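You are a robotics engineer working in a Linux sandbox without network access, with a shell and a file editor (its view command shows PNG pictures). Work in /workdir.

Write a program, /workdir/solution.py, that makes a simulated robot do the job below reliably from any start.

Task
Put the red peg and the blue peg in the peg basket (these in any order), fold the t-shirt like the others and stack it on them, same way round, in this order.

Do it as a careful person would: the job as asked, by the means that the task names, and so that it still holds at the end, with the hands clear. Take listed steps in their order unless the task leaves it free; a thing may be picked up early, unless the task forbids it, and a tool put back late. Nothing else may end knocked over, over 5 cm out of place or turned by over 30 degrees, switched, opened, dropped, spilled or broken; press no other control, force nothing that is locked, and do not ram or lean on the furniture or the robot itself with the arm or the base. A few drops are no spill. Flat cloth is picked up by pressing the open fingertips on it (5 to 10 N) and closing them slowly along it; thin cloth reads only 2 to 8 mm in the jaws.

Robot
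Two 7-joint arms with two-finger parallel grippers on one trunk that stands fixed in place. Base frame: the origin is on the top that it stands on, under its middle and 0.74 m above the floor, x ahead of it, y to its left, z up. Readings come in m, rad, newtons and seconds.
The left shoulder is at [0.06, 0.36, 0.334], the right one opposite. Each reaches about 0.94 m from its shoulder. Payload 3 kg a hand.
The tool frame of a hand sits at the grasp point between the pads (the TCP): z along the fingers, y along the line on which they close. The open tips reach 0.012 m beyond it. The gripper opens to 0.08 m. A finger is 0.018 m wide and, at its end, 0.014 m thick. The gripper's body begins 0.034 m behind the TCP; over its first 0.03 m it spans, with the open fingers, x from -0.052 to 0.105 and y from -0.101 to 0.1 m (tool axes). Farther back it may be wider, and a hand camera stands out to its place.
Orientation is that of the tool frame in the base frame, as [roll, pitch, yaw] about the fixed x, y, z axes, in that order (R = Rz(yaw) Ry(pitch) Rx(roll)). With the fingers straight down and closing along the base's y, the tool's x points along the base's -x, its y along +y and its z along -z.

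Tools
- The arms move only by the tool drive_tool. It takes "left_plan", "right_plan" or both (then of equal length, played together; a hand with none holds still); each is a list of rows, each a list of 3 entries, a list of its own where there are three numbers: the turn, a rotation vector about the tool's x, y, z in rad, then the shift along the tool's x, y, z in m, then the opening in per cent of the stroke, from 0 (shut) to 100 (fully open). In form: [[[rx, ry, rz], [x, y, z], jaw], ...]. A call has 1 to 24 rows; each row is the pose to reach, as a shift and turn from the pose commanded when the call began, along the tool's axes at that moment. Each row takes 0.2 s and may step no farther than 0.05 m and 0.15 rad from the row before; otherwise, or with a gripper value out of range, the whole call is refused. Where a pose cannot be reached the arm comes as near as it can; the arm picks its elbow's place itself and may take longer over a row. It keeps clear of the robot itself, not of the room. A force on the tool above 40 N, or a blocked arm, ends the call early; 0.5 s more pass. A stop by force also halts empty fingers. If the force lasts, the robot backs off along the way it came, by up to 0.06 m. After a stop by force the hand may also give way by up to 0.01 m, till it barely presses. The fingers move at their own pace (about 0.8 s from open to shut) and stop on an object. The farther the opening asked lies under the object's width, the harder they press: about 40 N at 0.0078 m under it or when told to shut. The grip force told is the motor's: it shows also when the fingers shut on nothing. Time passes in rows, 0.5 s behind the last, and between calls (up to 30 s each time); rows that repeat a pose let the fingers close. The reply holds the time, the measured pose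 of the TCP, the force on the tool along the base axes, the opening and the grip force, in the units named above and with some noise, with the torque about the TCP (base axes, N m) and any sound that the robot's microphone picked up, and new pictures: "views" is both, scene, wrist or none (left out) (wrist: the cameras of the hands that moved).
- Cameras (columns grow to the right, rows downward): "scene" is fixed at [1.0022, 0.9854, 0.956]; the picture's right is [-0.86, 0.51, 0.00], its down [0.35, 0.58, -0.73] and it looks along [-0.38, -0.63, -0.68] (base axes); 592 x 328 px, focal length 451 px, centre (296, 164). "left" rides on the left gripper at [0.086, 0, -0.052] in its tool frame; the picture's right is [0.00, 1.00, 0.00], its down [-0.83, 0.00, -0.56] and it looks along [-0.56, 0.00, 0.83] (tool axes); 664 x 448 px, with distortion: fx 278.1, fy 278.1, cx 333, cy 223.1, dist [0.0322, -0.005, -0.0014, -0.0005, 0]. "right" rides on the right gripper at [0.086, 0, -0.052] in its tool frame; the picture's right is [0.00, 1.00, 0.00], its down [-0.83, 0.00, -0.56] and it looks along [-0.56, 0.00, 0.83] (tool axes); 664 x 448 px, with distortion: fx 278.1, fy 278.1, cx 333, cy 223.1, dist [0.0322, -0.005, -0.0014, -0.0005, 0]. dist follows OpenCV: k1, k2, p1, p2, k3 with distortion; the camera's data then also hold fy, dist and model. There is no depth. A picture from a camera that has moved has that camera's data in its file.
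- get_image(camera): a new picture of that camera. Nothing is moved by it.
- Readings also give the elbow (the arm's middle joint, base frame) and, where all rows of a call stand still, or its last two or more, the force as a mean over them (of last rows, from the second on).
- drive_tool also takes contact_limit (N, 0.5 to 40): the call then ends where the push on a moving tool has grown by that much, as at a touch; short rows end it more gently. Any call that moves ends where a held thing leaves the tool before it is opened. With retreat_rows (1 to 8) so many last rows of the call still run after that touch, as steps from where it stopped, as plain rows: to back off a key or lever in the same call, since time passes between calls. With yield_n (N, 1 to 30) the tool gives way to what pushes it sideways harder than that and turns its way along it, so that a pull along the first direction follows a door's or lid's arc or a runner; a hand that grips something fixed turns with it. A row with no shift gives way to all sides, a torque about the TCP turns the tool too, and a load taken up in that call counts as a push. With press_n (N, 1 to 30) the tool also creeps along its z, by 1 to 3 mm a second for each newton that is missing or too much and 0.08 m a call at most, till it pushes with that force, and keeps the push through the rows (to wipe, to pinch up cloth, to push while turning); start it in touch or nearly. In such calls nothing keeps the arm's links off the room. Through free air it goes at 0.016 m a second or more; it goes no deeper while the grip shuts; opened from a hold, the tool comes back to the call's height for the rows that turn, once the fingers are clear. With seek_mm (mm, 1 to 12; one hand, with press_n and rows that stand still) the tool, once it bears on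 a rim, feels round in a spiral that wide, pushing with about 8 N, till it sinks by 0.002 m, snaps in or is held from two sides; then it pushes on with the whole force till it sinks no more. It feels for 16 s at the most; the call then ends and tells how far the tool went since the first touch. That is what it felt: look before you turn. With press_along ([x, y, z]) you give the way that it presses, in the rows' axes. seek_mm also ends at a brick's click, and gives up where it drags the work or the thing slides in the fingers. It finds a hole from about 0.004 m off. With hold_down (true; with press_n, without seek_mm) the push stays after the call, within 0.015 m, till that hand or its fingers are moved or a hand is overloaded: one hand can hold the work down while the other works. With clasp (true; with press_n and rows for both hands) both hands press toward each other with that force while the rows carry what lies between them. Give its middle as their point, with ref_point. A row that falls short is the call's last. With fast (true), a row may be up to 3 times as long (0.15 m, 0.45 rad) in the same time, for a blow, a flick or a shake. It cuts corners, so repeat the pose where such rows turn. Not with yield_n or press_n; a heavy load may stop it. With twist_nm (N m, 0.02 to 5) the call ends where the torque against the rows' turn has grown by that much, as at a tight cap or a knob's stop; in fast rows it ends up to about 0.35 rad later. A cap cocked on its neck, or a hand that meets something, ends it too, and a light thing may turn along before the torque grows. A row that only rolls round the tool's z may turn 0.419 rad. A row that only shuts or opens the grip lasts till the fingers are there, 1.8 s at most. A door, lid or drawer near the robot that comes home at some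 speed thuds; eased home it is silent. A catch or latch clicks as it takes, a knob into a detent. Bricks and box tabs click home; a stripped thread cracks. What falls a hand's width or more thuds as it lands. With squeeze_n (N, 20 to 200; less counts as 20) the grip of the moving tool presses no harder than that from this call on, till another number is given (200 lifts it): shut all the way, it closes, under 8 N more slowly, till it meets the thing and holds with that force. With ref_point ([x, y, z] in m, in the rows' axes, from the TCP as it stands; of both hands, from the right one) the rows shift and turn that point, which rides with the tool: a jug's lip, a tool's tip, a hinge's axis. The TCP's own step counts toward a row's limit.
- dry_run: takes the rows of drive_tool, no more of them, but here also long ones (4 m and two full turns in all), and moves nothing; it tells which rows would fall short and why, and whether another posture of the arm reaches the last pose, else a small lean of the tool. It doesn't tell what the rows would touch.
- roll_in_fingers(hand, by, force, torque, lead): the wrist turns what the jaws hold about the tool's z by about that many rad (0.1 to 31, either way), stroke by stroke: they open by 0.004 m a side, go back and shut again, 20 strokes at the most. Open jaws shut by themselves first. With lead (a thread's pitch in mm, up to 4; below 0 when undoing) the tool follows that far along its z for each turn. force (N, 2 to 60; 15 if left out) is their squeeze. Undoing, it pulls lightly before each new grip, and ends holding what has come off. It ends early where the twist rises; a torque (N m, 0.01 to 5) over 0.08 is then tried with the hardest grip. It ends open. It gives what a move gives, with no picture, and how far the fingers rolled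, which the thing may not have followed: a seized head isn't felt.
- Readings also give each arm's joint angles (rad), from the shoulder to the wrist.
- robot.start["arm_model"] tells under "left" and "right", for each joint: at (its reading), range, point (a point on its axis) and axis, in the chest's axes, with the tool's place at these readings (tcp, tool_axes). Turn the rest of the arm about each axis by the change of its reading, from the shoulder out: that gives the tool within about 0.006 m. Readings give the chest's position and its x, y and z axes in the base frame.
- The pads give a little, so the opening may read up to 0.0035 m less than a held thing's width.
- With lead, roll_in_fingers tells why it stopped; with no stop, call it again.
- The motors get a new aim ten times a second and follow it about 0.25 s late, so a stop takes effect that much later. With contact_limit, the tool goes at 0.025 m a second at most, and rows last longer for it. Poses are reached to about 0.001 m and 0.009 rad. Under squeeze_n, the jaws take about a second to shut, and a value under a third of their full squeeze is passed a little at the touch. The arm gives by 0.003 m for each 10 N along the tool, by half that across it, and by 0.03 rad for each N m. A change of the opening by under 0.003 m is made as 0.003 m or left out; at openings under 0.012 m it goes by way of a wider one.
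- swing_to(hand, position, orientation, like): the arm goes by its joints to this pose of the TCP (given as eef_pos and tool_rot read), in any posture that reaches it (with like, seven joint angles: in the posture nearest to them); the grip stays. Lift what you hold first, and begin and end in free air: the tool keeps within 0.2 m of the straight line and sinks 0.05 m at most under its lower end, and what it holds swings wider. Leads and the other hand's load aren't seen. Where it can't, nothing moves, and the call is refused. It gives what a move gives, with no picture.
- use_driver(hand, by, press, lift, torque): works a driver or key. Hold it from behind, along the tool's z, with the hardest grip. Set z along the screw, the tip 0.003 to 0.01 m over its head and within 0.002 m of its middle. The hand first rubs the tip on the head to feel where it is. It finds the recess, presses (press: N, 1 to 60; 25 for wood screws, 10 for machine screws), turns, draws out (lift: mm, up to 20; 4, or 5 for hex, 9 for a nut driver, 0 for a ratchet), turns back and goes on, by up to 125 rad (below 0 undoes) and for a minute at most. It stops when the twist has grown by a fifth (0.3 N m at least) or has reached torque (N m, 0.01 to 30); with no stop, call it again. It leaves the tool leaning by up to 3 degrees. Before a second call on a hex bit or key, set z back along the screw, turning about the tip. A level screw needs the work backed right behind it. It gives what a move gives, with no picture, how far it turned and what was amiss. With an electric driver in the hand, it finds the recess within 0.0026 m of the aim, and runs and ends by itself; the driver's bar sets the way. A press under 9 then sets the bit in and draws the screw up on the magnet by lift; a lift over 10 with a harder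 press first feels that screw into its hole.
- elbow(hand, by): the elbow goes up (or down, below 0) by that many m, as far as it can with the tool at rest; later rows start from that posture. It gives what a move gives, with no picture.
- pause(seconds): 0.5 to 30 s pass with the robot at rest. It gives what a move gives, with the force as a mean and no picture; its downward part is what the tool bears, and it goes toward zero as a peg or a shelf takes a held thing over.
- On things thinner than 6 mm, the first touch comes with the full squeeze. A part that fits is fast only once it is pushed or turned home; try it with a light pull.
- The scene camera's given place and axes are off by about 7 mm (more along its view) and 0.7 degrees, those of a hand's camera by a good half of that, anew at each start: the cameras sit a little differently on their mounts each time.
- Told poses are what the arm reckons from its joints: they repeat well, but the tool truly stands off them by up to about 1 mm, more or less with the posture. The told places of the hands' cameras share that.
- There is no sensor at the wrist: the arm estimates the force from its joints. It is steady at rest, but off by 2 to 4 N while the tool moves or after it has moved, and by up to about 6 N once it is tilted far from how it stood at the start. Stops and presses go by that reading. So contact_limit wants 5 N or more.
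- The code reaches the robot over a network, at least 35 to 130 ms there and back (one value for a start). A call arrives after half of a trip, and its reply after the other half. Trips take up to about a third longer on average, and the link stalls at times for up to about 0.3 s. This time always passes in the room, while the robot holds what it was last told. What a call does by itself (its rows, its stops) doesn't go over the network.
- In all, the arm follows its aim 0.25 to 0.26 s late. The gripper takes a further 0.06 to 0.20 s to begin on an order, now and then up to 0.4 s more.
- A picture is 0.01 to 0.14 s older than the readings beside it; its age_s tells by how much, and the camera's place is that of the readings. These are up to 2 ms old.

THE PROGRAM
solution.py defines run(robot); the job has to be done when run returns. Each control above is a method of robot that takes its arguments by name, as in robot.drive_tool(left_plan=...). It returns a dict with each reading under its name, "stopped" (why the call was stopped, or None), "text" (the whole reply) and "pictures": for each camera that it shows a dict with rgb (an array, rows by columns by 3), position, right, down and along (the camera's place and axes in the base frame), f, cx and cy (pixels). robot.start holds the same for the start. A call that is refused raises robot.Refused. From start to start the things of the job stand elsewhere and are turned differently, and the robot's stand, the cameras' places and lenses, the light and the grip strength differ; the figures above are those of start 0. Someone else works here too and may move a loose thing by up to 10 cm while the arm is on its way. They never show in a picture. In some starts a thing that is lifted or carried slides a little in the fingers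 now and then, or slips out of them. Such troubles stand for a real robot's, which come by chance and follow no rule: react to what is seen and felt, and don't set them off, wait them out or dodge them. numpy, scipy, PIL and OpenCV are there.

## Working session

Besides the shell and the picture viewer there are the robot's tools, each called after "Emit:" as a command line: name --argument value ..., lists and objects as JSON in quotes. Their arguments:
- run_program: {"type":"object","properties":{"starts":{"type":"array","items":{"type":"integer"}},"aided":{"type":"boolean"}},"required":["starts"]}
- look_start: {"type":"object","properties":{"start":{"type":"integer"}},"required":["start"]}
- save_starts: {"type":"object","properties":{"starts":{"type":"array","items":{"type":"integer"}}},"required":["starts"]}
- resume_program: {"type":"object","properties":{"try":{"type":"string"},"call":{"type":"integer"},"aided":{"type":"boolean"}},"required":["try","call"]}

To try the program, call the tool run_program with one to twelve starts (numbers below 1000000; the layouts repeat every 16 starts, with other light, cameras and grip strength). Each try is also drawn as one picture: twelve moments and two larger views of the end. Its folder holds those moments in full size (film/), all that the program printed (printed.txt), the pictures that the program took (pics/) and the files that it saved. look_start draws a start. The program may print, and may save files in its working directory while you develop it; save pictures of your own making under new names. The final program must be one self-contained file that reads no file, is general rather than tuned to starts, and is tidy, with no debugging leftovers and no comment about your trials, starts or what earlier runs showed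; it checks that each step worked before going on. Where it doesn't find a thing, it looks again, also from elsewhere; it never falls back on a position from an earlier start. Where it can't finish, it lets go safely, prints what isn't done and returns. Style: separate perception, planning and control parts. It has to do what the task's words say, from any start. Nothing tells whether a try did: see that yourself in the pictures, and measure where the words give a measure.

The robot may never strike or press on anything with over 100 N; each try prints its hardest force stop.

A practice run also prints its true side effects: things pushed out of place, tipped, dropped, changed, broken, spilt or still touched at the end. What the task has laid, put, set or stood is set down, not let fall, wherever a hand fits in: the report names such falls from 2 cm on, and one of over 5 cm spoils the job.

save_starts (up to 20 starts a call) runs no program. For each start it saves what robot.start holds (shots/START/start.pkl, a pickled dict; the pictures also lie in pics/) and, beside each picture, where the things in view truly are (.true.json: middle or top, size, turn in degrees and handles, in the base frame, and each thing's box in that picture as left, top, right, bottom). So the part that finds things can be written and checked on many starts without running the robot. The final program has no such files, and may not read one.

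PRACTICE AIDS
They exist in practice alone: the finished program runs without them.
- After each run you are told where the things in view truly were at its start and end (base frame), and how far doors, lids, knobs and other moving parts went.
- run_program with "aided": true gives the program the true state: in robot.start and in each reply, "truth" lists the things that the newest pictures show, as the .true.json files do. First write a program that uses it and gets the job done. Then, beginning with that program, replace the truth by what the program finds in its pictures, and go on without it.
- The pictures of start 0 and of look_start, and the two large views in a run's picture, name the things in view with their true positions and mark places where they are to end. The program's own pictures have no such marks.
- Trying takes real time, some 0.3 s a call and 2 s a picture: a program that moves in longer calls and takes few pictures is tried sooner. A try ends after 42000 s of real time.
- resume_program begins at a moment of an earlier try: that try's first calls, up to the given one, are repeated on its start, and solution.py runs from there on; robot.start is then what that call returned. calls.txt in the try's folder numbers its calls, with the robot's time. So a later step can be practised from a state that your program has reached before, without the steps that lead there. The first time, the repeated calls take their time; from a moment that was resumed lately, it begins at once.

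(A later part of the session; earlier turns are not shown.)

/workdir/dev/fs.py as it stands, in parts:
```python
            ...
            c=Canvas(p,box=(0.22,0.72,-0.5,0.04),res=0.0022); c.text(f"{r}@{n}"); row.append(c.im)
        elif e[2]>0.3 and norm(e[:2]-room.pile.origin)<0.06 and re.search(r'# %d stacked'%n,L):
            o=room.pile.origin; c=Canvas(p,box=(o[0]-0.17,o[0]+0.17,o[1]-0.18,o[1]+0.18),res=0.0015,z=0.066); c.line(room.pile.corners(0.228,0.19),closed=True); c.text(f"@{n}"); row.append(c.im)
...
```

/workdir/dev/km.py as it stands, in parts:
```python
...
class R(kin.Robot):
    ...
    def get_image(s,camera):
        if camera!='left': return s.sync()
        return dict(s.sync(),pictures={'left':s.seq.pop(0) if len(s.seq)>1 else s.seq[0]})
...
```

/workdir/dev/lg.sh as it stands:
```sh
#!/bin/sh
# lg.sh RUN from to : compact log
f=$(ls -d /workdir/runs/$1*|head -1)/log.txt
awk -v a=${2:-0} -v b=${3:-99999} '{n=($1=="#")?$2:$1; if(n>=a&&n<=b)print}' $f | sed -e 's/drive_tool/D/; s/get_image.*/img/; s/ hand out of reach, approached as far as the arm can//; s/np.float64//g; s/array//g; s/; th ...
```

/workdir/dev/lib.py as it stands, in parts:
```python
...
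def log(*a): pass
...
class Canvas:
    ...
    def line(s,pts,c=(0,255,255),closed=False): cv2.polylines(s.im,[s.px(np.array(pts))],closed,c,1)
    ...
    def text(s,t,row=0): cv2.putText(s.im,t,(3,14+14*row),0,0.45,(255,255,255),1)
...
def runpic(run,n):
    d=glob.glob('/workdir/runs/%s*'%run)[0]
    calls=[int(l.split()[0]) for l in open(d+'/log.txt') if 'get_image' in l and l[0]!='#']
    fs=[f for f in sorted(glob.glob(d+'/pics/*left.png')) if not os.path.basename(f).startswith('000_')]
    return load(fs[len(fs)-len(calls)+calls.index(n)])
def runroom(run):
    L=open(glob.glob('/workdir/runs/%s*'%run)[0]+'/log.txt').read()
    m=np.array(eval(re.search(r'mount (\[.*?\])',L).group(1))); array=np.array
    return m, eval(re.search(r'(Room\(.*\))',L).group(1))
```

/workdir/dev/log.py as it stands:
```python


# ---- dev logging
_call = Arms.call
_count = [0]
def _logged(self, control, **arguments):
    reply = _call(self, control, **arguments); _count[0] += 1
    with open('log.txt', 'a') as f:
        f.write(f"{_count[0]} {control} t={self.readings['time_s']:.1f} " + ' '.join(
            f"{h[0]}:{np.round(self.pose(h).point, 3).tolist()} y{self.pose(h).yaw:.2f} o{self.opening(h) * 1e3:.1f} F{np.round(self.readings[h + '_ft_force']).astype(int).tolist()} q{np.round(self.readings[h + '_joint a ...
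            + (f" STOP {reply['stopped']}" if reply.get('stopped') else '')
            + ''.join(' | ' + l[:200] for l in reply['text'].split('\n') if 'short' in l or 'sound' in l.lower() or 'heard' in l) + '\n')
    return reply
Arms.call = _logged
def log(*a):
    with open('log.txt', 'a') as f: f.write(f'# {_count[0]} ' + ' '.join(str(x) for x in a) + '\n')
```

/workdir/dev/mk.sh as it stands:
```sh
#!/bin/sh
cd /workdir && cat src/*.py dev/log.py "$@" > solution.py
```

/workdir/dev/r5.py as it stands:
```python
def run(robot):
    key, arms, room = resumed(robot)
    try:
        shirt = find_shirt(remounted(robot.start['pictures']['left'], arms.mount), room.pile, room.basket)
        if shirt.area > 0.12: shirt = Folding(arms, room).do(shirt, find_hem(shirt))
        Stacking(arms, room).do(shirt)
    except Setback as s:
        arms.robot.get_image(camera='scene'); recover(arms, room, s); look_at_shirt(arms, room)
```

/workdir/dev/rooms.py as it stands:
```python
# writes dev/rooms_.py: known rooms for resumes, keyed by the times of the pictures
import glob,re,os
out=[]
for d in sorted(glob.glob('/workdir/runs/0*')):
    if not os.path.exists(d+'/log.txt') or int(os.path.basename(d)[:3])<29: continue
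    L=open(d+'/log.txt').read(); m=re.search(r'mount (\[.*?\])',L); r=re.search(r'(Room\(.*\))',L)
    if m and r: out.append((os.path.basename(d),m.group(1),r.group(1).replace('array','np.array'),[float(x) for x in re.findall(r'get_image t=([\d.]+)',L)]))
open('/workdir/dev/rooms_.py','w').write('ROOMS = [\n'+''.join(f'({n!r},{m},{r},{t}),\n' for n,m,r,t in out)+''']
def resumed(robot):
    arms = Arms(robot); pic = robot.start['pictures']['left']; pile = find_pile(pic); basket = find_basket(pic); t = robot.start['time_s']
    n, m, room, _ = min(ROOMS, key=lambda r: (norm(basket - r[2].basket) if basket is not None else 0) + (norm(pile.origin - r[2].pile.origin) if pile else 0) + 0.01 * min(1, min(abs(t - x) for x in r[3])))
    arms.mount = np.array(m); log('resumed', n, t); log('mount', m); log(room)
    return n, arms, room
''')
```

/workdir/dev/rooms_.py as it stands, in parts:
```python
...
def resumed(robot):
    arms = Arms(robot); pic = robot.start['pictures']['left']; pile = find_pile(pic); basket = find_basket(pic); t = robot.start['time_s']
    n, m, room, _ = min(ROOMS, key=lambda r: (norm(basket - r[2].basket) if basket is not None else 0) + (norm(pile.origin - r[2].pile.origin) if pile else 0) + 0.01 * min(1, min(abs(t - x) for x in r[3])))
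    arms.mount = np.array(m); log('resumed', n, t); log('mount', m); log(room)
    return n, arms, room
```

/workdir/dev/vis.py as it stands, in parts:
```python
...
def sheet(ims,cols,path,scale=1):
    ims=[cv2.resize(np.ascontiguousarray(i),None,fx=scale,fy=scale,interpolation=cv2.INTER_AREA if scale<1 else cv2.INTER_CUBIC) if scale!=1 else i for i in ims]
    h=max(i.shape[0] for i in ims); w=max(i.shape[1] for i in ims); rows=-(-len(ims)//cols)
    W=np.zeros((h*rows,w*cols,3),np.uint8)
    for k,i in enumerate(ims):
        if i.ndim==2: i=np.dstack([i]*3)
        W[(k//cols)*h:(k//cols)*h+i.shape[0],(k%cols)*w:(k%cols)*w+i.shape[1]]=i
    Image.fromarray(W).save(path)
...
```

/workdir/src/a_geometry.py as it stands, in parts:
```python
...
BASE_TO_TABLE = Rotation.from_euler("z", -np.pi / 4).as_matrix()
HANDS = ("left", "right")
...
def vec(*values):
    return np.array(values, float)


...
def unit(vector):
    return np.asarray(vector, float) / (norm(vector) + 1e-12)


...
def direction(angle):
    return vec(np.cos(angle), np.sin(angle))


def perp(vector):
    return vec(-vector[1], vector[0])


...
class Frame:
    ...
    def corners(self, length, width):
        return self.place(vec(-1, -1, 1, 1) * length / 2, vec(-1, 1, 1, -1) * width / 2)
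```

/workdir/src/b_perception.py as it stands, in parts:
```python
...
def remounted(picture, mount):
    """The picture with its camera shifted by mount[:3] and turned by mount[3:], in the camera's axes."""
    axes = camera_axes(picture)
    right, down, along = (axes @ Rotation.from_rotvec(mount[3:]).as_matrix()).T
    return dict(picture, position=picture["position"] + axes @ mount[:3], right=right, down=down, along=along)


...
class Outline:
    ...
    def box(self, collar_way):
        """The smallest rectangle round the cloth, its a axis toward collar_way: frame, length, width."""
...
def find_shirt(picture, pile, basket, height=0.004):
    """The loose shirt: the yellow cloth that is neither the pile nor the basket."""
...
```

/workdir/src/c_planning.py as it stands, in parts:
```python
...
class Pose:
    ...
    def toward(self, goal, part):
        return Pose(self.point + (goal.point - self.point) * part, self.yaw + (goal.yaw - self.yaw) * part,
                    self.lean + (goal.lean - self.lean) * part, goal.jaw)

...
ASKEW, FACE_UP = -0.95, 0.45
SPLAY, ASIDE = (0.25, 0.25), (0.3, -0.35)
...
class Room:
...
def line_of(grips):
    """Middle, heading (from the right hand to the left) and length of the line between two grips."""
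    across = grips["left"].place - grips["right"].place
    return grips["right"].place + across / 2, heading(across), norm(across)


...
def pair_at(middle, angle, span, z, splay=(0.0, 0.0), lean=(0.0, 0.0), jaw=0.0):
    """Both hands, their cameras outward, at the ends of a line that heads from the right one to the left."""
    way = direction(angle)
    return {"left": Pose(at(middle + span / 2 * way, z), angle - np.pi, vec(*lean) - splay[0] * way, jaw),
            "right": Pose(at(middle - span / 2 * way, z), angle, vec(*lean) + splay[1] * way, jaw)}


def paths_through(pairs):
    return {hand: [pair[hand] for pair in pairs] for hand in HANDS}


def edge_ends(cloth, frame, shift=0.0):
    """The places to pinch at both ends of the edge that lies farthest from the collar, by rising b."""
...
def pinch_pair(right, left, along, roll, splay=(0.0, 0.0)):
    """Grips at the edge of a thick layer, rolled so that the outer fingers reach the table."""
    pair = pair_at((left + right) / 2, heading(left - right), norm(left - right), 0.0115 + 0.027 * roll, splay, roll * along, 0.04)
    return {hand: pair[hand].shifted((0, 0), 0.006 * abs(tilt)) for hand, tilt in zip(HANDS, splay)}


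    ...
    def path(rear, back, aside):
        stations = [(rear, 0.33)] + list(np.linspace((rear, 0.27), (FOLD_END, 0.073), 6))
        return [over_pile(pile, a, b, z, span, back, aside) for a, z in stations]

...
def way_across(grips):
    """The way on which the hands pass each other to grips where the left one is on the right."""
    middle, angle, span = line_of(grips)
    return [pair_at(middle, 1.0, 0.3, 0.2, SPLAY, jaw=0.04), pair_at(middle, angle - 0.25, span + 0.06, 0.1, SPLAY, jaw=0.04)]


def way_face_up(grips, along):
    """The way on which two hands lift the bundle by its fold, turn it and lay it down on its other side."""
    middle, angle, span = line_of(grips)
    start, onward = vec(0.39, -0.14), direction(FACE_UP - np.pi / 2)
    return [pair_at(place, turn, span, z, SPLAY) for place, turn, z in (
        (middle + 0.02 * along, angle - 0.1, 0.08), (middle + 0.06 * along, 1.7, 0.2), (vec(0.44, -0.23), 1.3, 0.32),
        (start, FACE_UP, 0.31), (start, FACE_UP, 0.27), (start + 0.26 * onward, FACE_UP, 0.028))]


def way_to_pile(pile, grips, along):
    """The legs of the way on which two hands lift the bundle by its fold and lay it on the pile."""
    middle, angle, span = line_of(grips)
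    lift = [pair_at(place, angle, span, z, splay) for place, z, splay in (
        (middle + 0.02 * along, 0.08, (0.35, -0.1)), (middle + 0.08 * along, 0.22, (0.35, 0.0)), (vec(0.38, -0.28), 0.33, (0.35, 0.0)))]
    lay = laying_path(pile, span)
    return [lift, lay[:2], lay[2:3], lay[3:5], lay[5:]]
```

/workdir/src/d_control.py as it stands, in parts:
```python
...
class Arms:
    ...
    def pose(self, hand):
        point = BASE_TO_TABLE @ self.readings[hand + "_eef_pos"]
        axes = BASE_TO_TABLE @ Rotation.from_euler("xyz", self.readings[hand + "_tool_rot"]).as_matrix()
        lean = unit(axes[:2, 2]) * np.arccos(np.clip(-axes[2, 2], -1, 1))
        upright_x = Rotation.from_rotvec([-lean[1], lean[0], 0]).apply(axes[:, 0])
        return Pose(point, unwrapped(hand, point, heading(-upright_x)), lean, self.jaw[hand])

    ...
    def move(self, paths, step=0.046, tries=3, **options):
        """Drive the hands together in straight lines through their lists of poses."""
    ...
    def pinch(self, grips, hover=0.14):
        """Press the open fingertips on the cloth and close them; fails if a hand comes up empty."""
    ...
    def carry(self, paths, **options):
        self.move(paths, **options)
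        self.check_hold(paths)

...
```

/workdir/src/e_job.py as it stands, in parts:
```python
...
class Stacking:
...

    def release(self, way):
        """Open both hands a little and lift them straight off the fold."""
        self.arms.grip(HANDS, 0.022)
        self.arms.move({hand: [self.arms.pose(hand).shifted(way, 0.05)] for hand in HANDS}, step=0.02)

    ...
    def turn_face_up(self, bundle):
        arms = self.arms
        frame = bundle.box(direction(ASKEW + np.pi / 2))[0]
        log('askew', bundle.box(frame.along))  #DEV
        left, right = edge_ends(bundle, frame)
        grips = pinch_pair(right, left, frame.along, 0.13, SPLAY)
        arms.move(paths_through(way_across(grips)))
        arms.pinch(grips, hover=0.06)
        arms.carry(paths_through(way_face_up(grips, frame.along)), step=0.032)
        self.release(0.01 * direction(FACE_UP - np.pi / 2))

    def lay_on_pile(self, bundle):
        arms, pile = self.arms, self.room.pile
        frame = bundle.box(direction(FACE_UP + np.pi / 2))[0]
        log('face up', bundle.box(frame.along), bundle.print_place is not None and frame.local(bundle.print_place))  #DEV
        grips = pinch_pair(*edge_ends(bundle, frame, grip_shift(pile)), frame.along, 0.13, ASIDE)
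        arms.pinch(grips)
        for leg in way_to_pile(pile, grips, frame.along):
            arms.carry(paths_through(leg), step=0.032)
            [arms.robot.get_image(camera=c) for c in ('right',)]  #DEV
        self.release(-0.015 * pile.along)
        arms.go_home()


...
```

```bash
cd /workdir && sed -i 's/norm(e\[:2\]-room.pile.origin)<0.06/norm(e[:2]-room.pile.origin)<0.13/' dev/fs.py && ls runs | tail -20 && ls runs/035*/ runs/035*/pics runs/035*/film && dev/lg.sh 035 0 999 220 | grep -v " D " | head -40; python3 dev/fs.py 033 035:1
```

```text
022_start10
023_start10
024_start10
025_start10
026_start10
027_start10
028_start43
029_start48
029_start52
029_start54
029_start58
030_start10
031_start10
032_start62
032_start63
032_start67
032_start74
033_start58
034_start10
035_start58
runs/035_start58/:
calls.txt
film
film.png
log.txt
pics
printed.txt
solution.py

runs/035_start58/film:
00_258s.png
01_274s.png
02_289s.png
03_306s.png
04_323s.png
05_343s.png
06_364s.png
07_384s.png
08_406s.png
09_431s.png
10_454s.png
11_454s.png

runs/035_start58/pics:
233_left.json
233_left.png
250_left.json
250_left.png
252_left.json
252_left.png
260_right.json
260_right.png
263_right.json
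263_right.png
265_right.json
265_right.png
267_right.json
267_right.png
269_right.json
269_right.png
276_left.json
276_left.png
279_left.json
279_left.png
# 0 resumed 033_start58 378.1
# 0 mount [-0.0021, 0.004, 0.0102, -0.0114, 0.0042, -0.0008]
# 0 Room(pile=Frame(origin=([-0.00185397, -0.24326378]), angle=(1.54433369346527)), basket=([ 0.80206953, -0.19938408]))
# 0 askew (Frame(origin=([ 0.47665834, -0.20915133]), angle=(0.758090642211994)), (0.23167538066759194), (0.19035112179816804))
13 swing_to t=407.7 l:[0.46,-0.311,0.459] y-1.57 o79.8 F[1,0,-2] q[0.4,0.4,0.2,1.1,-0.2,2.2,-0.2] r:[0.031,-0.662,0.3] y-0.78 o79.8 F[3,1,0] q[-0.1,-0.3,-0.1,2.5,-0.0,1.0,-0.2]
15 img
17 img
# 17 face up (Frame(origin=([ 0.46771583, -0.28171909]), angle=(2.0292049802287178)), (0.23971331394305753), (0.20082176750913022)) ((-0.05243127974997246), (0.001344494198655188))
# 23 lay [0.115 0.6   0.76 ] 0.22
32 swing_to t=444.8 l:[0.46,-0.312,0.459] y-1.57 o21.6 F[1,-1,0] q[0.4,0.4,0.2,1.1,-0.2,2.2,-0.2] r:[0.03,-0.661,0.299] y-0.79 o79.8 F[2,1,-2] q[-0.1,-0.3,-0.1,2.5,-0.0,1.0,-0.2]
35 img
# 35 stacked (([0.00069682, 0.0038901 ]), (0.01728198382779242))
37 img
```

View /workdir/view/a.png

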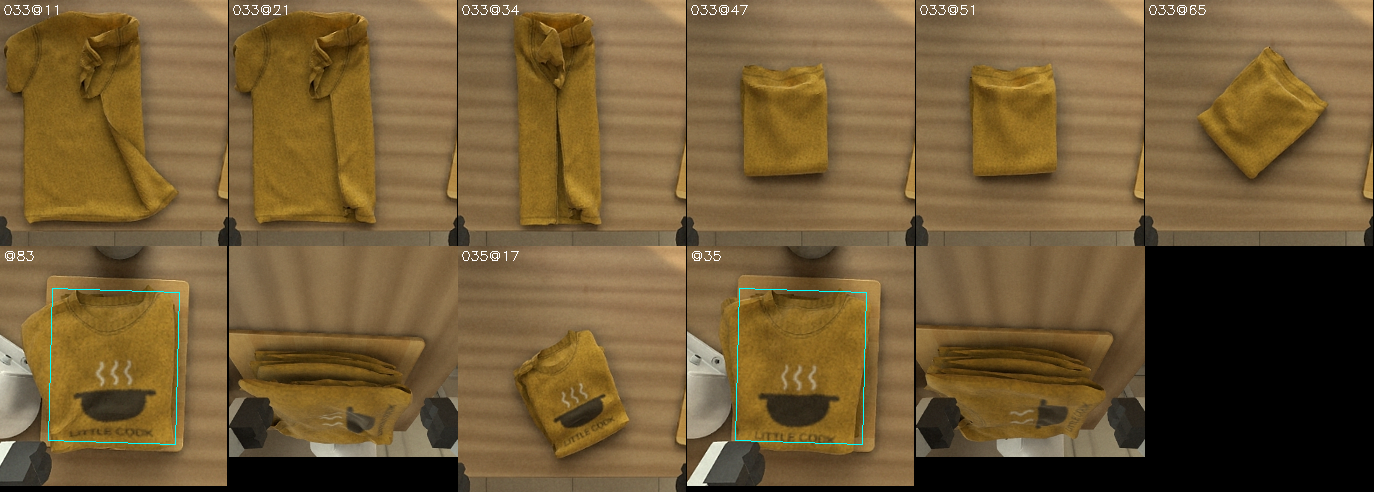

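```bash
cd /workdir && cat > /tmp/z.py <<'E'
exec(open('/workdir/dev/lib.py').read())
m,room=runroom('035')
out=[]
p=remounted(runpic('035',17),m); c=Canvas(p,box=(0.3,0.64,-0.45,-0.11),res=0.0007,z=0.015); out.append(c.im)
p=remounted(runpic('035',35),m); o=room.pile.origin; c=Canvas(p,box=(o[0]-0.17,o[0]+0.17,o[1]-0.17,o[1]+0.17),res=0.0007,z=0.066); c.line(room.pile.corners(0.228,0.19),closed=True); out.append(c.im)
m,room=runroom('033')
p=remounted(runpic('033',65),m); c=Canvas(p,box=(0.3,0.64,-0.38,-0.04),res=0.0007,z=0.015); out.append(c.im)
sheet(out,3,'/workdir/view/a.png')
E
python3 /tmp/z.py; tail -30 runs/035*/printed.txt; cat runs/035*/calls.txt | tail -45 | cut -c1-150 | head -5
```

```text
192 376.2 s drive_tool
193 378.1 s swing_to
194 378.1 s get_image
195 383.7 s drive_tool
196 385.2 s drive_tool
```

View /workdir/view/a.png

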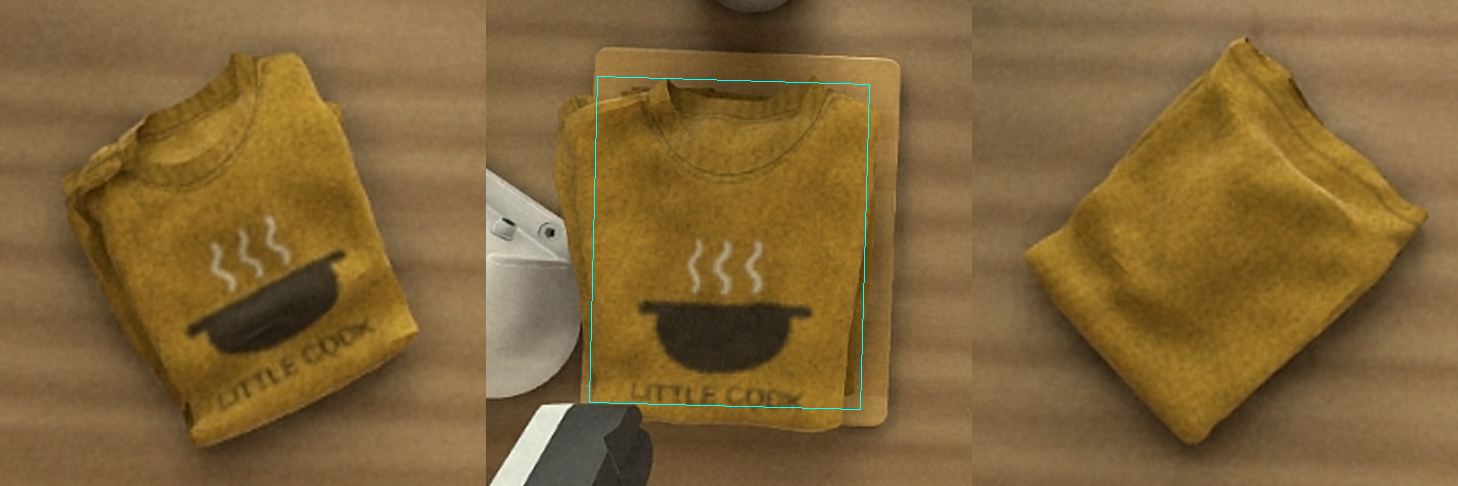

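```bash
cd /workdir && cat > dev/r6.py <<'E'
def run(robot):
    for t in robot.start.get('truth', []):
        if 'tee' in t['name'] or 'shirt' in t['name']: print(t)
E
sh dev/mk.sh dev/r6.py
```

```text
(no output)
```

Emit:
resume_program --try "033_start58" --call 194 --aided true

```text
start 58: the program ran to its end; ended at 378 s after 0 calls; force stops 0; side effects: none; picture: runs/036_start58/film.png
truly, at the start (base frame, m): red peg middle [0.763, 0.289, 0.018], turned 29.0 degrees; peg basket top [0.708, 0.425, 0.015], turned -146.0 degrees; blue peg middle [0.813, 0.323, 0.018], turned 38.0 degrees; yellow t-shirt middle [0.446, 0.119, 0.035], its own corners (two of the hem, then the upper outer ends) [[0.5, 0.059, 0.002], [0.434, 0.1, 0.001], [0.504, 0.201, 0.001], [0.438, 0.025, 0.003]], the middle of its top edge [0.419, 0.221, 0.002], 17% lying open; peg basket middle [0.708, 0.425, 0.033], turned -146.0 degrees; peg board middle [0.746, 0.368, 0.005], turned 34.0 degrees
truly, at the end (base frame, m): red peg middle [0.72, 0.435, 0.023], turned 35.0 degrees; peg basket top [0.708, 0.428, 0.015], turned -147.0 degrees; blue peg middle [0.7, 0.421, 0.023], turned 34.0 degrees; yellow t-shirt middle [0.481, 0.182, 0.014], its own corners (two of the hem, then the upper outer ends) [[0.509, 0.299, 0.004], [0.417, 0.279, 0.006], [0.443, 0.208, 0.024], [0.491, 0.188, 0.016]], the middle of its top edge [0.487, 0.299, 0.002], 24% lying open
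{'name': 'yellow t-shirt', 'centre': [0.481, 0.182, 0.014], 'corners': [[0.57, 0.074, 0.014], [0.574, 0.305, 0.002], [0.393, 0.301, 0.017], [0.394, 0.084, 0.018]], 'top_z': 0.044, 'own_corners': [[0.509, 0.299, 0.004], [0.417, 0.279, 0.006], [0.443, 0.208, 0.024], [0.491, 0.188, 0.016]], 'lies_open': 0.24, 'neck': [0.487, 0.299, 0.002]}
```

```bash
cd /workdir && cat > dev/r6.py <<'E'
def tee(arms, tag=''):
    r = arms.robot.get_image(camera='scene')
    t = [t for t in r.get('truth', []) if 'shirt' in t['name'] and 'own_corners' in t]
    if not t: print(tag, 'unseen'); return
    t = t[0]
    l, rr = arms.pose('left').point, arms.pose('right').point
    mid = (l + rr) / 2; x = unit((l - rr)[:2]); y = perp(x)
    f = lambda p: (lambda q: [round(float(v), 3) for v in (q[:2] @ x, q[:2] @ y, q[2] + mid[2])])(BASE_TO_TABLE @ p - mid)
    print(tag, 'z', round(mid[2], 3), 'hem', f(t['own_corners'][0]), f(t['own_corners'][1]), 'slv', f(t['own_corners'][2]), f(t['own_corners'][3]), 'neck', f(t['neck']))
def run(robot):
    key, arms, room = resumed(robot)
    bundle = find_shirt(remounted(robot.start['pictures']['left'], arms.mount), room.pile, room.basket)
    frame = bundle.box(direction(ASKEW + np.pi / 2))[0]
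    left, right = edge_ends(bundle, frame)
    grips = pinch_pair(right, left, frame.along, 0.13, SPLAY)
    arms.move(paths_through(way_across(grips)))
    arms.pinch(grips, hover=0.06); tee(arms, 'pinched')
    way = way_face_up(grips, frame.along)
    last = [{h: way[-2][h].toward(way[-1][h], k) for h in HANDS} for k in (0.2, 0.4, 0.6, 0.8, 1)]
    for i, pair in enumerate(way[:-1] + last):
        arms.carry(paths_through([pair]), step=0.032); tee(arms, i)
E
python3 dev/rooms.py; sh dev/mk.sh dev/rooms_.py dev/r6.py
```

```text
(no output)
```

Emit:
resume_program --try "033_start58" --call 194 --aided true

```text
start 58: the program ran to its end; ended at 406 s after 28 calls; force stops 0; side effects: tee is still touched; picture: runs/037_start58/film.png
truly, at the start (base frame, m): red peg middle [0.763, 0.289, 0.018], turned 29.0 degrees; peg basket top [0.708, 0.425, 0.015], turned -146.0 degrees; blue peg middle [0.813, 0.323, 0.018], turned 38.0 degrees; yellow t-shirt middle [0.446, 0.119, 0.035], its own corners (two of the hem, then the upper outer ends) [[0.5, 0.059, 0.002], [0.434, 0.1, 0.001], [0.504, 0.201, 0.001], [0.438, 0.025, 0.003]], the middle of its top edge [0.419, 0.221, 0.002], 17% lying open; peg basket middle [0.708, 0.425, 0.033], turned -146.0 degrees; peg board middle [0.746, 0.368, 0.005], turned 34.0 degrees
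truly, at the end (base frame, m): red peg middle [0.72, 0.435, 0.023], turned 35.0 degrees; peg basket top [0.708, 0.428, 0.015], turned -147.0 degrees; blue peg middle [0.7, 0.421, 0.023], turned 34.0 degrees; yellow t-shirt middle [0.542, 0.125, 0.017], its own corners (two of the hem, then the upper outer ends) [[0.448, 0.111, 0.005], [0.497, 0.224, 0.011], [0.514, 0.165, 0.017], [0.513, 0.124, 0.019]], the middle of its top edge [0.432, 0.163, 0.002], 23% lying open; peg board middle [0.747, 0.368, 0.005], turned 34.0 degrees; peg basket middle [0.708, 0.428, 0.033], turned -147.0 degrees; clay soup bowl middle [0.594, 0.229, -0.289], turned 45.0 degrees; straw bowl stand middle [0.506, 0.136, -0.308], turned 45.0 degrees; table ware board middle [0.474, 0.262, -0.325], turned 45.0 degrees
pinched z 0.018 hem [-0.018, -0.209, 0.005] [0.073, -0.19, 0.006] slv [0.048, -0.118, 0.023] [-0.001, -0.099, 0.016] neck [0.004, -0.21, 0.002]
0 z 0.078 hem [-0.002, -0.192, 0.005] [0.087, -0.161, 0.006] slv [0.053, -0.095, 0.024] [0.003, -0.079, 0.016] neck [0.02, -0.19, 0.002]
1 z 0.2 hem [-0.007, -0.075, 0.004] [0.08, -0.042, 0.009] slv [0.048, -0.021, 0.064] [-0.001, -0.008, 0.08] neck [0.014, -0.07, 0.002]
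2 z 0.32 hem [-0.034, -0.022, 0.091] [0.067, -0.011, 0.091] slv [0.039, -0.008, 0.169] [-0.006, 0.003, 0.192] neck [0.003, 0.024, 0.082]
3 z 0.31 hem [-0.037, -0.013, 0.08] [0.067, -0.006, 0.08] slv [0.035, -0.007, 0.154] [-0.009, 0.007, 0.178] neck [0.002, 0.037, 0.073]
4 z 0.27 hem [-0.036, -0.023, 0.039] [0.072, -0.014, 0.04] slv [0.038, -0.012, 0.114] [-0.007, 0.002, 0.137] neck [0.006, 0.026, 0.031]
5 z 0.221 hem [-0.038, -0.014, 0.002] [0.072, -0.003, 0.003] slv [0.036, -0.013, 0.066] [-0.007, 0.002, 0.089] neck [0.006, 0.051, 0.002]
6 z 0.174 hem [-0.039, 0.038, 0.002] [0.077, 0.034, 0.003] slv [0.032, 0.01, 0.03] [-0.005, 0.013, 0.048] neck [0.005, 0.101, 0.002]
7 z 0.125 hem [-0.037, 0.091, 0.002] [0.08, 0.085, 0.004] slv [0.033, 0.056, 0.021] [-0.004, 0.045, 0.028] neck [0.005, 0.151, 0.002]
8 z 0.077 hem [-0.036, 0.139, 0.003] [0.083, 0.133, 0.008] slv [0.032, 0.099, 0.019] [-0.005, 0.089, 0.022] neck [0.008, 0.187, 0.002]
9 z 0.029 hem [-0.037, 0.17, 0.005] [0.085, 0.161, 0.011] slv [0.035, 0.126, 0.017] [-0.004, 0.112, 0.019] neck [0.006, 0.203, 0.002]
```

```bash
cd /workdir && cat > /tmp/z.py <<'E'
exec(open('/workdir/dev/lib.py').read())
d=glob.glob('/workdir/runs/%s*'%sys.argv[1])[0]
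fs=[f for f in sorted(glob.glob(d+'/pics/*scene.png')) if not os.path.basename(f).startswith('000')]
out=[cv2.resize(np.array(Image.open(f).convert('RGB'))[40:220,230:410],None,fx=1.5,fy=1.5,interpolation=cv2.INTER_CUBIC) for f in fs]
sheet(out,6,'/workdir/view/a.png')
E
python3 /tmp/z.py 037
```

```text
(no output)
```

View /workdir/view/a.png

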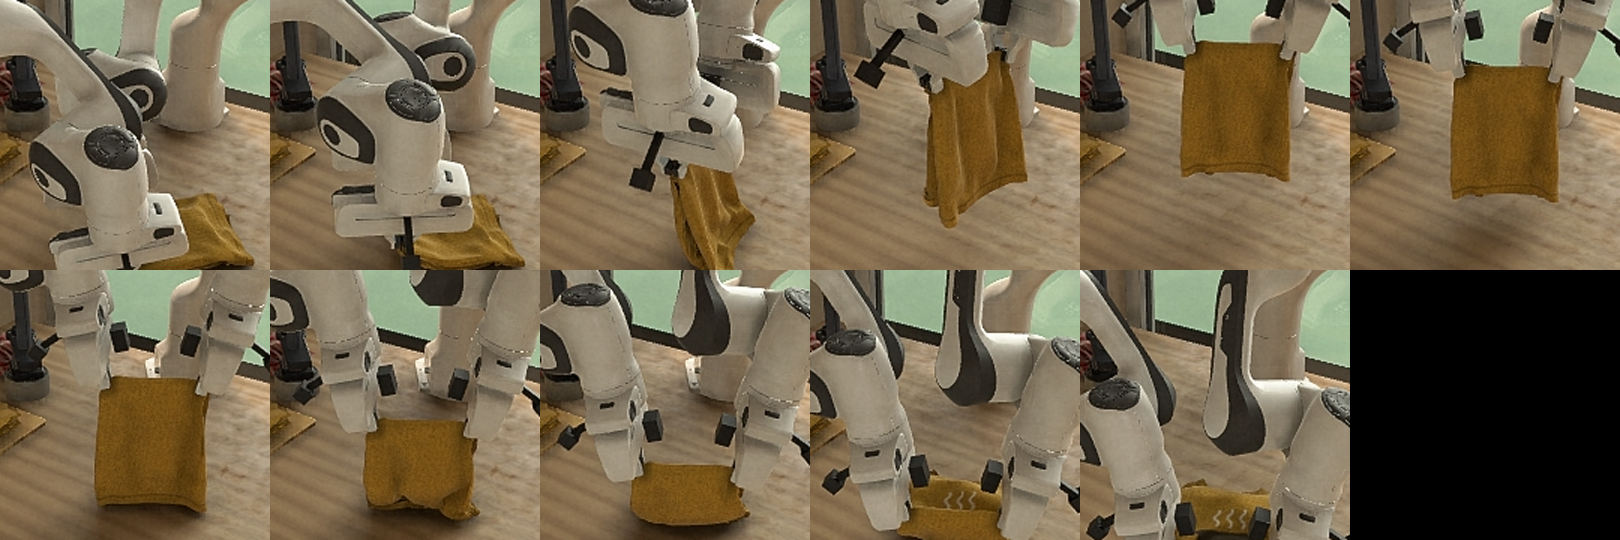

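```bash
cd /workdir && python3 - <<'E'
import re
p='src/c_planning.py'; s=open(p).read()
a=s.index('def way_face_up'); b=s.index('def way_to_pile')
s=s[:a]+'''def way_face_up(grips, along):
    """The legs of the way on which two hands lift the bundle by its fold, turn it and lay it on its other side."""
    middle, angle, span = line_of(grips)
    start, onward = vec(0.385, -0.13), direction(FACE_UP - np.pi / 2)
    lift = [pair_at(place, turn, span, z, SPLAY) for place, turn, z in (
        (middle + 0.02 * along, angle - 0.1, 0.08), (middle + 0.06 * along, 1.7, 0.2), (vec(0.44, -0.23), 1.3, 0.32),
        (start, FACE_UP, 0.31), (start, FACE_UP, 0.26))]
    lay = [pair_at(start + way * onward, FACE_UP, span, z, SPLAY) for way, z in ((0.03, 0.222), (0.11, 0.185), (0.2, 0.11), (0.275, 0.028))]
    return [lift, lay]


'''+s[b:]
open(p,'w').write(s)
p='src/e_job.py'; s=open(p).read()
s=s.replace('''        arms.carry(paths_through(way_face_up(grips, frame.along)), step=0.032)
''','''        self.convey(way_face_up(grips, frame.along))
''')
s=s.replace('''        for leg in way_to_pile(pile, grips, frame.along):
            arms.carry(paths_through(leg), step=0.032)
            [arms.robot.get_image(camera=c) for c in ('right',)]  #DEV
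''','''        self.convey(way_to_pile(pile, grips, frame.along))
''')
s=s.replace('''    def release(self, way):
''','''    def convey(self, legs):
        """Carry the hanging bundle gently, and let it come to rest after each leg."""
        for leg in legs:
            self.arms.carry(paths_through(leg + leg[-1:] * 3), step=0.027)
            tee(self.arms)  #DEV

    def release(self, way):
''')
open(p,'w').write(s)
E
cat >> dev/log.py <<'E'
def tee(arms, tag=''):
    if 'truth' not in arms.robot.start: return
    r = arms.robot.get_image(camera='scene')
    t = [t for t in r.get('truth', []) if 'shirt' in t['name'] and 'own_corners' in t]
    if not t: print(tag, 'unseen'); return
    t = t[0]
    l, rr = arms.pose('left').point, arms.pose('right').point
    mid = (l + rr) / 2; x = unit((l - rr)[:2]); y = perp(x)
    f = lambda p: (lambda q: [round(float(v), 3) for v in (q[:2] @ x, q[:2] @ y, q[2] + mid[2])])(BASE_TO_TABLE @ p - mid)
    print(tag, 'z', round(mid[2], 3), 'hem', f(t['own_corners'][0]), f(t['own_corners'][1]), 'neck', f(t['neck']))
E
python3 dev/rooms.py; sh dev/mk.sh dev/rooms_.py dev/r5.py
```

```text
(no output)
```

Emit:
resume_program --try "033_start58" --call 194 --aided true

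```text
start 58: the program crashed; ended at 378 s after 0 calls; force stops 0; side effects: none; picture: runs/038_start58/film.png
truly, at the start (base frame, m): red peg middle [0.763, 0.289, 0.018], turned 29.0 degrees; peg basket top [0.708, 0.425, 0.015], turned -146.0 degrees; blue peg middle [0.813, 0.323, 0.018], turned 38.0 degrees; yellow t-shirt middle [0.446, 0.119, 0.035], its own corners (two of the hem, then the upper outer ends) [[0.5, 0.059, 0.002], [0.434, 0.1, 0.001], [0.504, 0.201, 0.001], [0.438, 0.025, 0.003]], the middle of its top edge [0.419, 0.221, 0.002], 17% lying open; peg basket middle [0.708, 0.425, 0.033], turned -146.0 degrees; peg board middle [0.746, 0.368, 0.005], turned 34.0 degrees
truly, at the end (base frame, m): red peg middle [0.72, 0.435, 0.023], turned 35.0 degrees; peg basket top [0.708, 0.428, 0.015], turned -147.0 degrees; blue peg middle [0.7, 0.421, 0.023], turned 34.0 degrees; yellow t-shirt middle [0.481, 0.182, 0.014], its own corners (two of the hem, then the upper outer ends) [[0.509, 0.299, 0.004], [0.417, 0.279, 0.006], [0.443, 0.208, 0.024], [0.491, 0.188, 0.016]], the middle of its top edge [0.487, 0.299, 0.002], 24% lying open
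Traceback (most recent call last):
  File "solution.py", line 1439, in run
    key, arms, room = resumed(robot)
                      ~~~~~~~^^^^^^^
  File "solution.py", line 1435, in resumed
    n, m, room, _ = min(ROOMS, key=lambda r: (norm(basket - r[2].basket) if basket is not None else 0) + (norm(pile.origin - r[2].pile.origin) if pile else 0) + 0.01 * min(1, min(abs(t - x) for x in r[3])))
                    ~~~^^^^^^^^^^^^^^^^^^^^^^^^^^^^^^^^^^^^^^^^^^^^^^^^^^^^^^^^^^^^^^^^^^^^^^^^^^^^^^^^^^^^^^^^^^^^^^^^^^^^^^^^^^^^^^^^^^^^^^^^^^^^^^^^^^^^^^^^^^^^^^^^^^^^^^^^^^^^^^^^^^^^^^^^^^^^^^^^^^^^^^^
  File "solution.py", line 1435, in <lambda>
    n, m, room, _ = min(ROOMS, key=lambda r: (norm(basket - r[2].basket) if basket is not None else 0) + (norm(pile.origin - r[2].pile.origin) if pile else 0) + 0.01 * min(1, min(abs(t - x) for x in r[3])))
                                                                                                                                                                               ~~~^^^^^^^^^^^^^^^^^^^^^^^^^^
ValueError: min() iterable argument is empty
```

```bash
cd /workdir && cat > dev/zs.py <<'E'
exec(open('/workdir/dev/lib.py').read())
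# zs.py RUN... : zoomed face-up bundle and stack pictures
out=[]
for r in sys.argv[1:]:
    m,room=runroom(r); L=open(glob.glob('/workdir/runs/%s*'%r)[0]+'/log.txt').read()
    for n,tag in re.findall(r'# (\d+) (face up|stacked)',L):
        p=remounted(runpic(r,int(n)),m)
        if tag=='stacked':
            o=room.pile.origin; c=Canvas(p,box=(o[0]-0.17,o[0]+0.17,o[1]-0.17,o[1]+0.17),res=0.001,z=0.066); c.line(room.pile.corners(0.228,0.19),closed=True)
        else:
            o=find_shirt(p,room.pile,room.basket).centre; c=Canvas(p,box=(o[0]-0.17,o[0]+0.17,o[1]-0.17,o[1]+0.17),res=0.001,z=0.015)
        c.text(f'{r}@{n}'); out.append(c.im)
sheet(out,int(os.environ.get('COLS',4)),'/workdir/view/a.png')
E
dev/lg.sh 038 | grep "^#" | cut -c1-220; python3 dev/zs.py 035 038
```

```text
awk: fatal: cannot open file `/workdir/runs/038_start58/log.txt' for reading: No such file or directory
Traceback (most recent call last):
  File "/workdir/dev/zs.py", line 5, in <module>
    m,room=runroom(r); L=open(glob.glob('/workdir/runs/%s*'%r)[0]+'/log.txt').read()
           ~~~~~~~^^^
  File "<string>", line 27, in runroom
FileNotFoundError: [Errno 2] No such file or directory: '/workdir/runs/038_start58/log.txt'
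```

View /workdir/view/a.png

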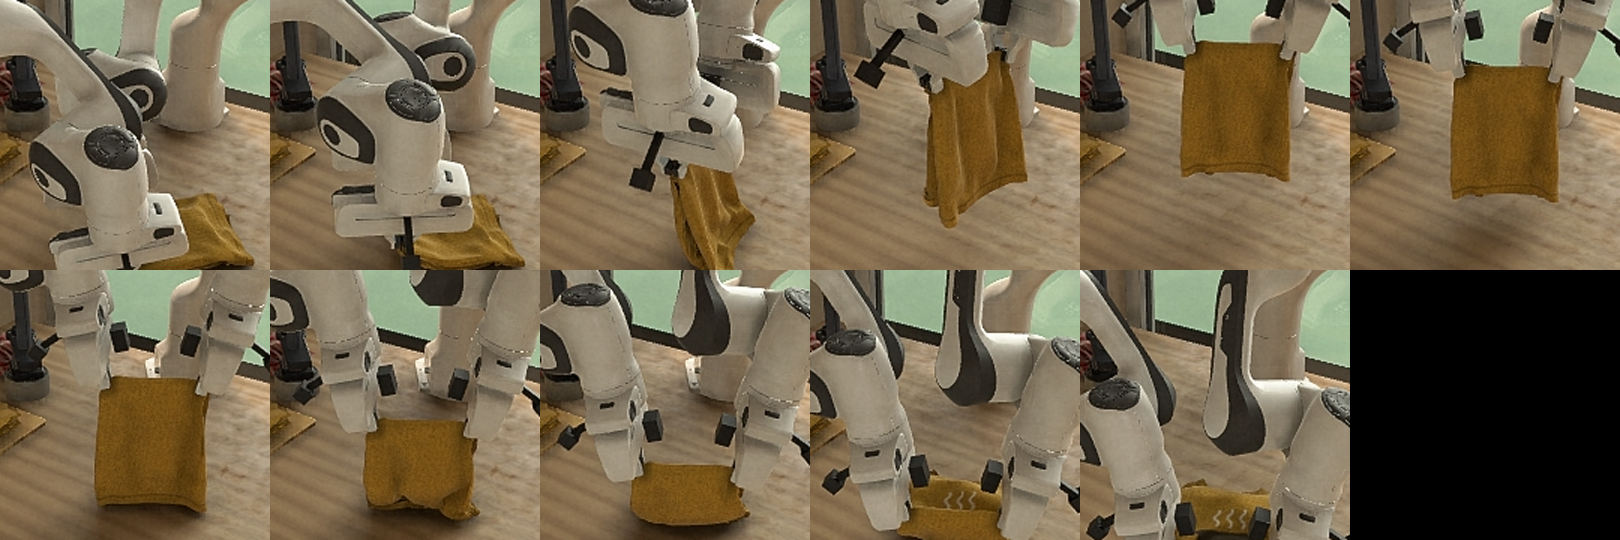

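```bash
cd /workdir && sed -i 's/min(1, min(abs(t - x) for x in r\[3\]))/min([1] + [abs(t - x) for x in r[3]])/' dev/rooms.py && python3 dev/rooms.py; sh dev/mk.sh dev/rooms_.py dev/r5.py
```

```text
(no output)
```

Emit:
resume_program --try "033_start58" --call 194 --aided true

```text
start 58: the program ran to its end; ended at 459 s after 45 calls; force stops 0; side effects: none; picture: runs/039_start58/film.png
truly, at the start (base frame, m): red peg middle [0.763, 0.289, 0.018], turned 29.0 degrees; peg basket top [0.708, 0.425, 0.015], turned -146.0 degrees; blue peg middle [0.813, 0.323, 0.018], turned 38.0 degrees; yellow t-shirt middle [0.446, 0.119, 0.035], its own corners (two of the hem, then the upper outer ends) [[0.5, 0.059, 0.002], [0.434, 0.1, 0.001], [0.504, 0.201, 0.001], [0.438, 0.025, 0.003]], the middle of its top edge [0.419, 0.221, 0.002], 17% lying open; peg basket middle [0.708, 0.425, 0.033], turned -146.0 degrees; peg board middle [0.746, 0.368, 0.005], turned 34.0 degrees
truly, at the end (base frame, m): red peg middle [0.72, 0.435, 0.023], turned 35.0 degrees; peg basket top [0.708, 0.428, 0.015], turned -147.0 degrees; blue peg middle [0.7, 0.421, 0.023], turned 34.0 degrees; yellow t-shirt middle [0.17, -0.184, 0.065], its own corners (two of the hem, then the upper outer ends) [[0.023, -0.161, 0.06], [0.138, -0.054, 0.058], [0.148, -0.144, 0.059], [0.123, -0.164, 0.06]], the middle of its top edge [0.1, -0.094, 0.053], 27% lying open; folded yellow t-shirt middle [0.167, -0.175, 0.041], turned 44.0 degrees; folded yellow t-shirt middle [0.159, -0.17, 0.02], turned 41.0 degrees; shirt board middle [0.161, -0.173, 0.005], turned 43.0 degrees
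 z 0.257 hem [-0.039, -0.021, 0.027] [0.071, -0.01, 0.025] neck [0.002, 0.027, 0.019]
 z 0.029 hem [-0.049, 0.2, 0.01] [0.085, 0.184, 0.009] neck [0.01, 0.21, 0.004]
 z 0.328 hem [-0.029, -0.001, 0.098] [0.058, 0.022, 0.099] neck [0.002, 0.049, 0.103]
 z 0.33 hem [-0.084, 0.025, 0.104] [0.056, 0.029, 0.115] neck [0.013, 0.057, 0.12]
 z 0.27 hem [-0.085, 0.021, 0.043] [0.061, 0.024, 0.055] neck [0.016, 0.045, 0.06]
 z 0.191 hem [-0.087, 0.114, 0.021] [0.068, 0.095, 0.033] neck [0.022, 0.106, 0.014]
 z 0.073 hem [-0.103, 0.224, 0.06] [0.053, 0.22, 0.06] neck [-0.002, 0.218, 0.054]
```

```bash
cd /workdir; dev/lg.sh 039 | grep "^#" | cut -c1-220; python3 dev/zs.py 035 039
```

```text
# 0 resumed 033_start58 378.1
# 0 mount [-0.0021, 0.004, 0.0102, -0.0114, 0.0042, -0.0008]
# 0 Room(pile=Frame(origin=([-0.00185397, -0.24326378]), angle=(1.54433369346527)), basket=([ 0.80206953, -0.19938408]))
# 0 askew (Frame(origin=([ 0.47634819, -0.20984483]), angle=(0.7666704151378476)), (0.23400201344026136), (0.18922276670531288))
# 18 face up (Frame(origin=([ 0.47247943, -0.28666139]), angle=(2.0106391854529075)), (0.24080567978122286), (0.2125616484970447)) ((-0.05440538467306143), (-0.0025080361057288674))
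# 24 lay [0.115 0.6   0.76 ] 0.22
# 36 stacked (([0.00402052, 0.00666721]), (0.02043407093092199))
```

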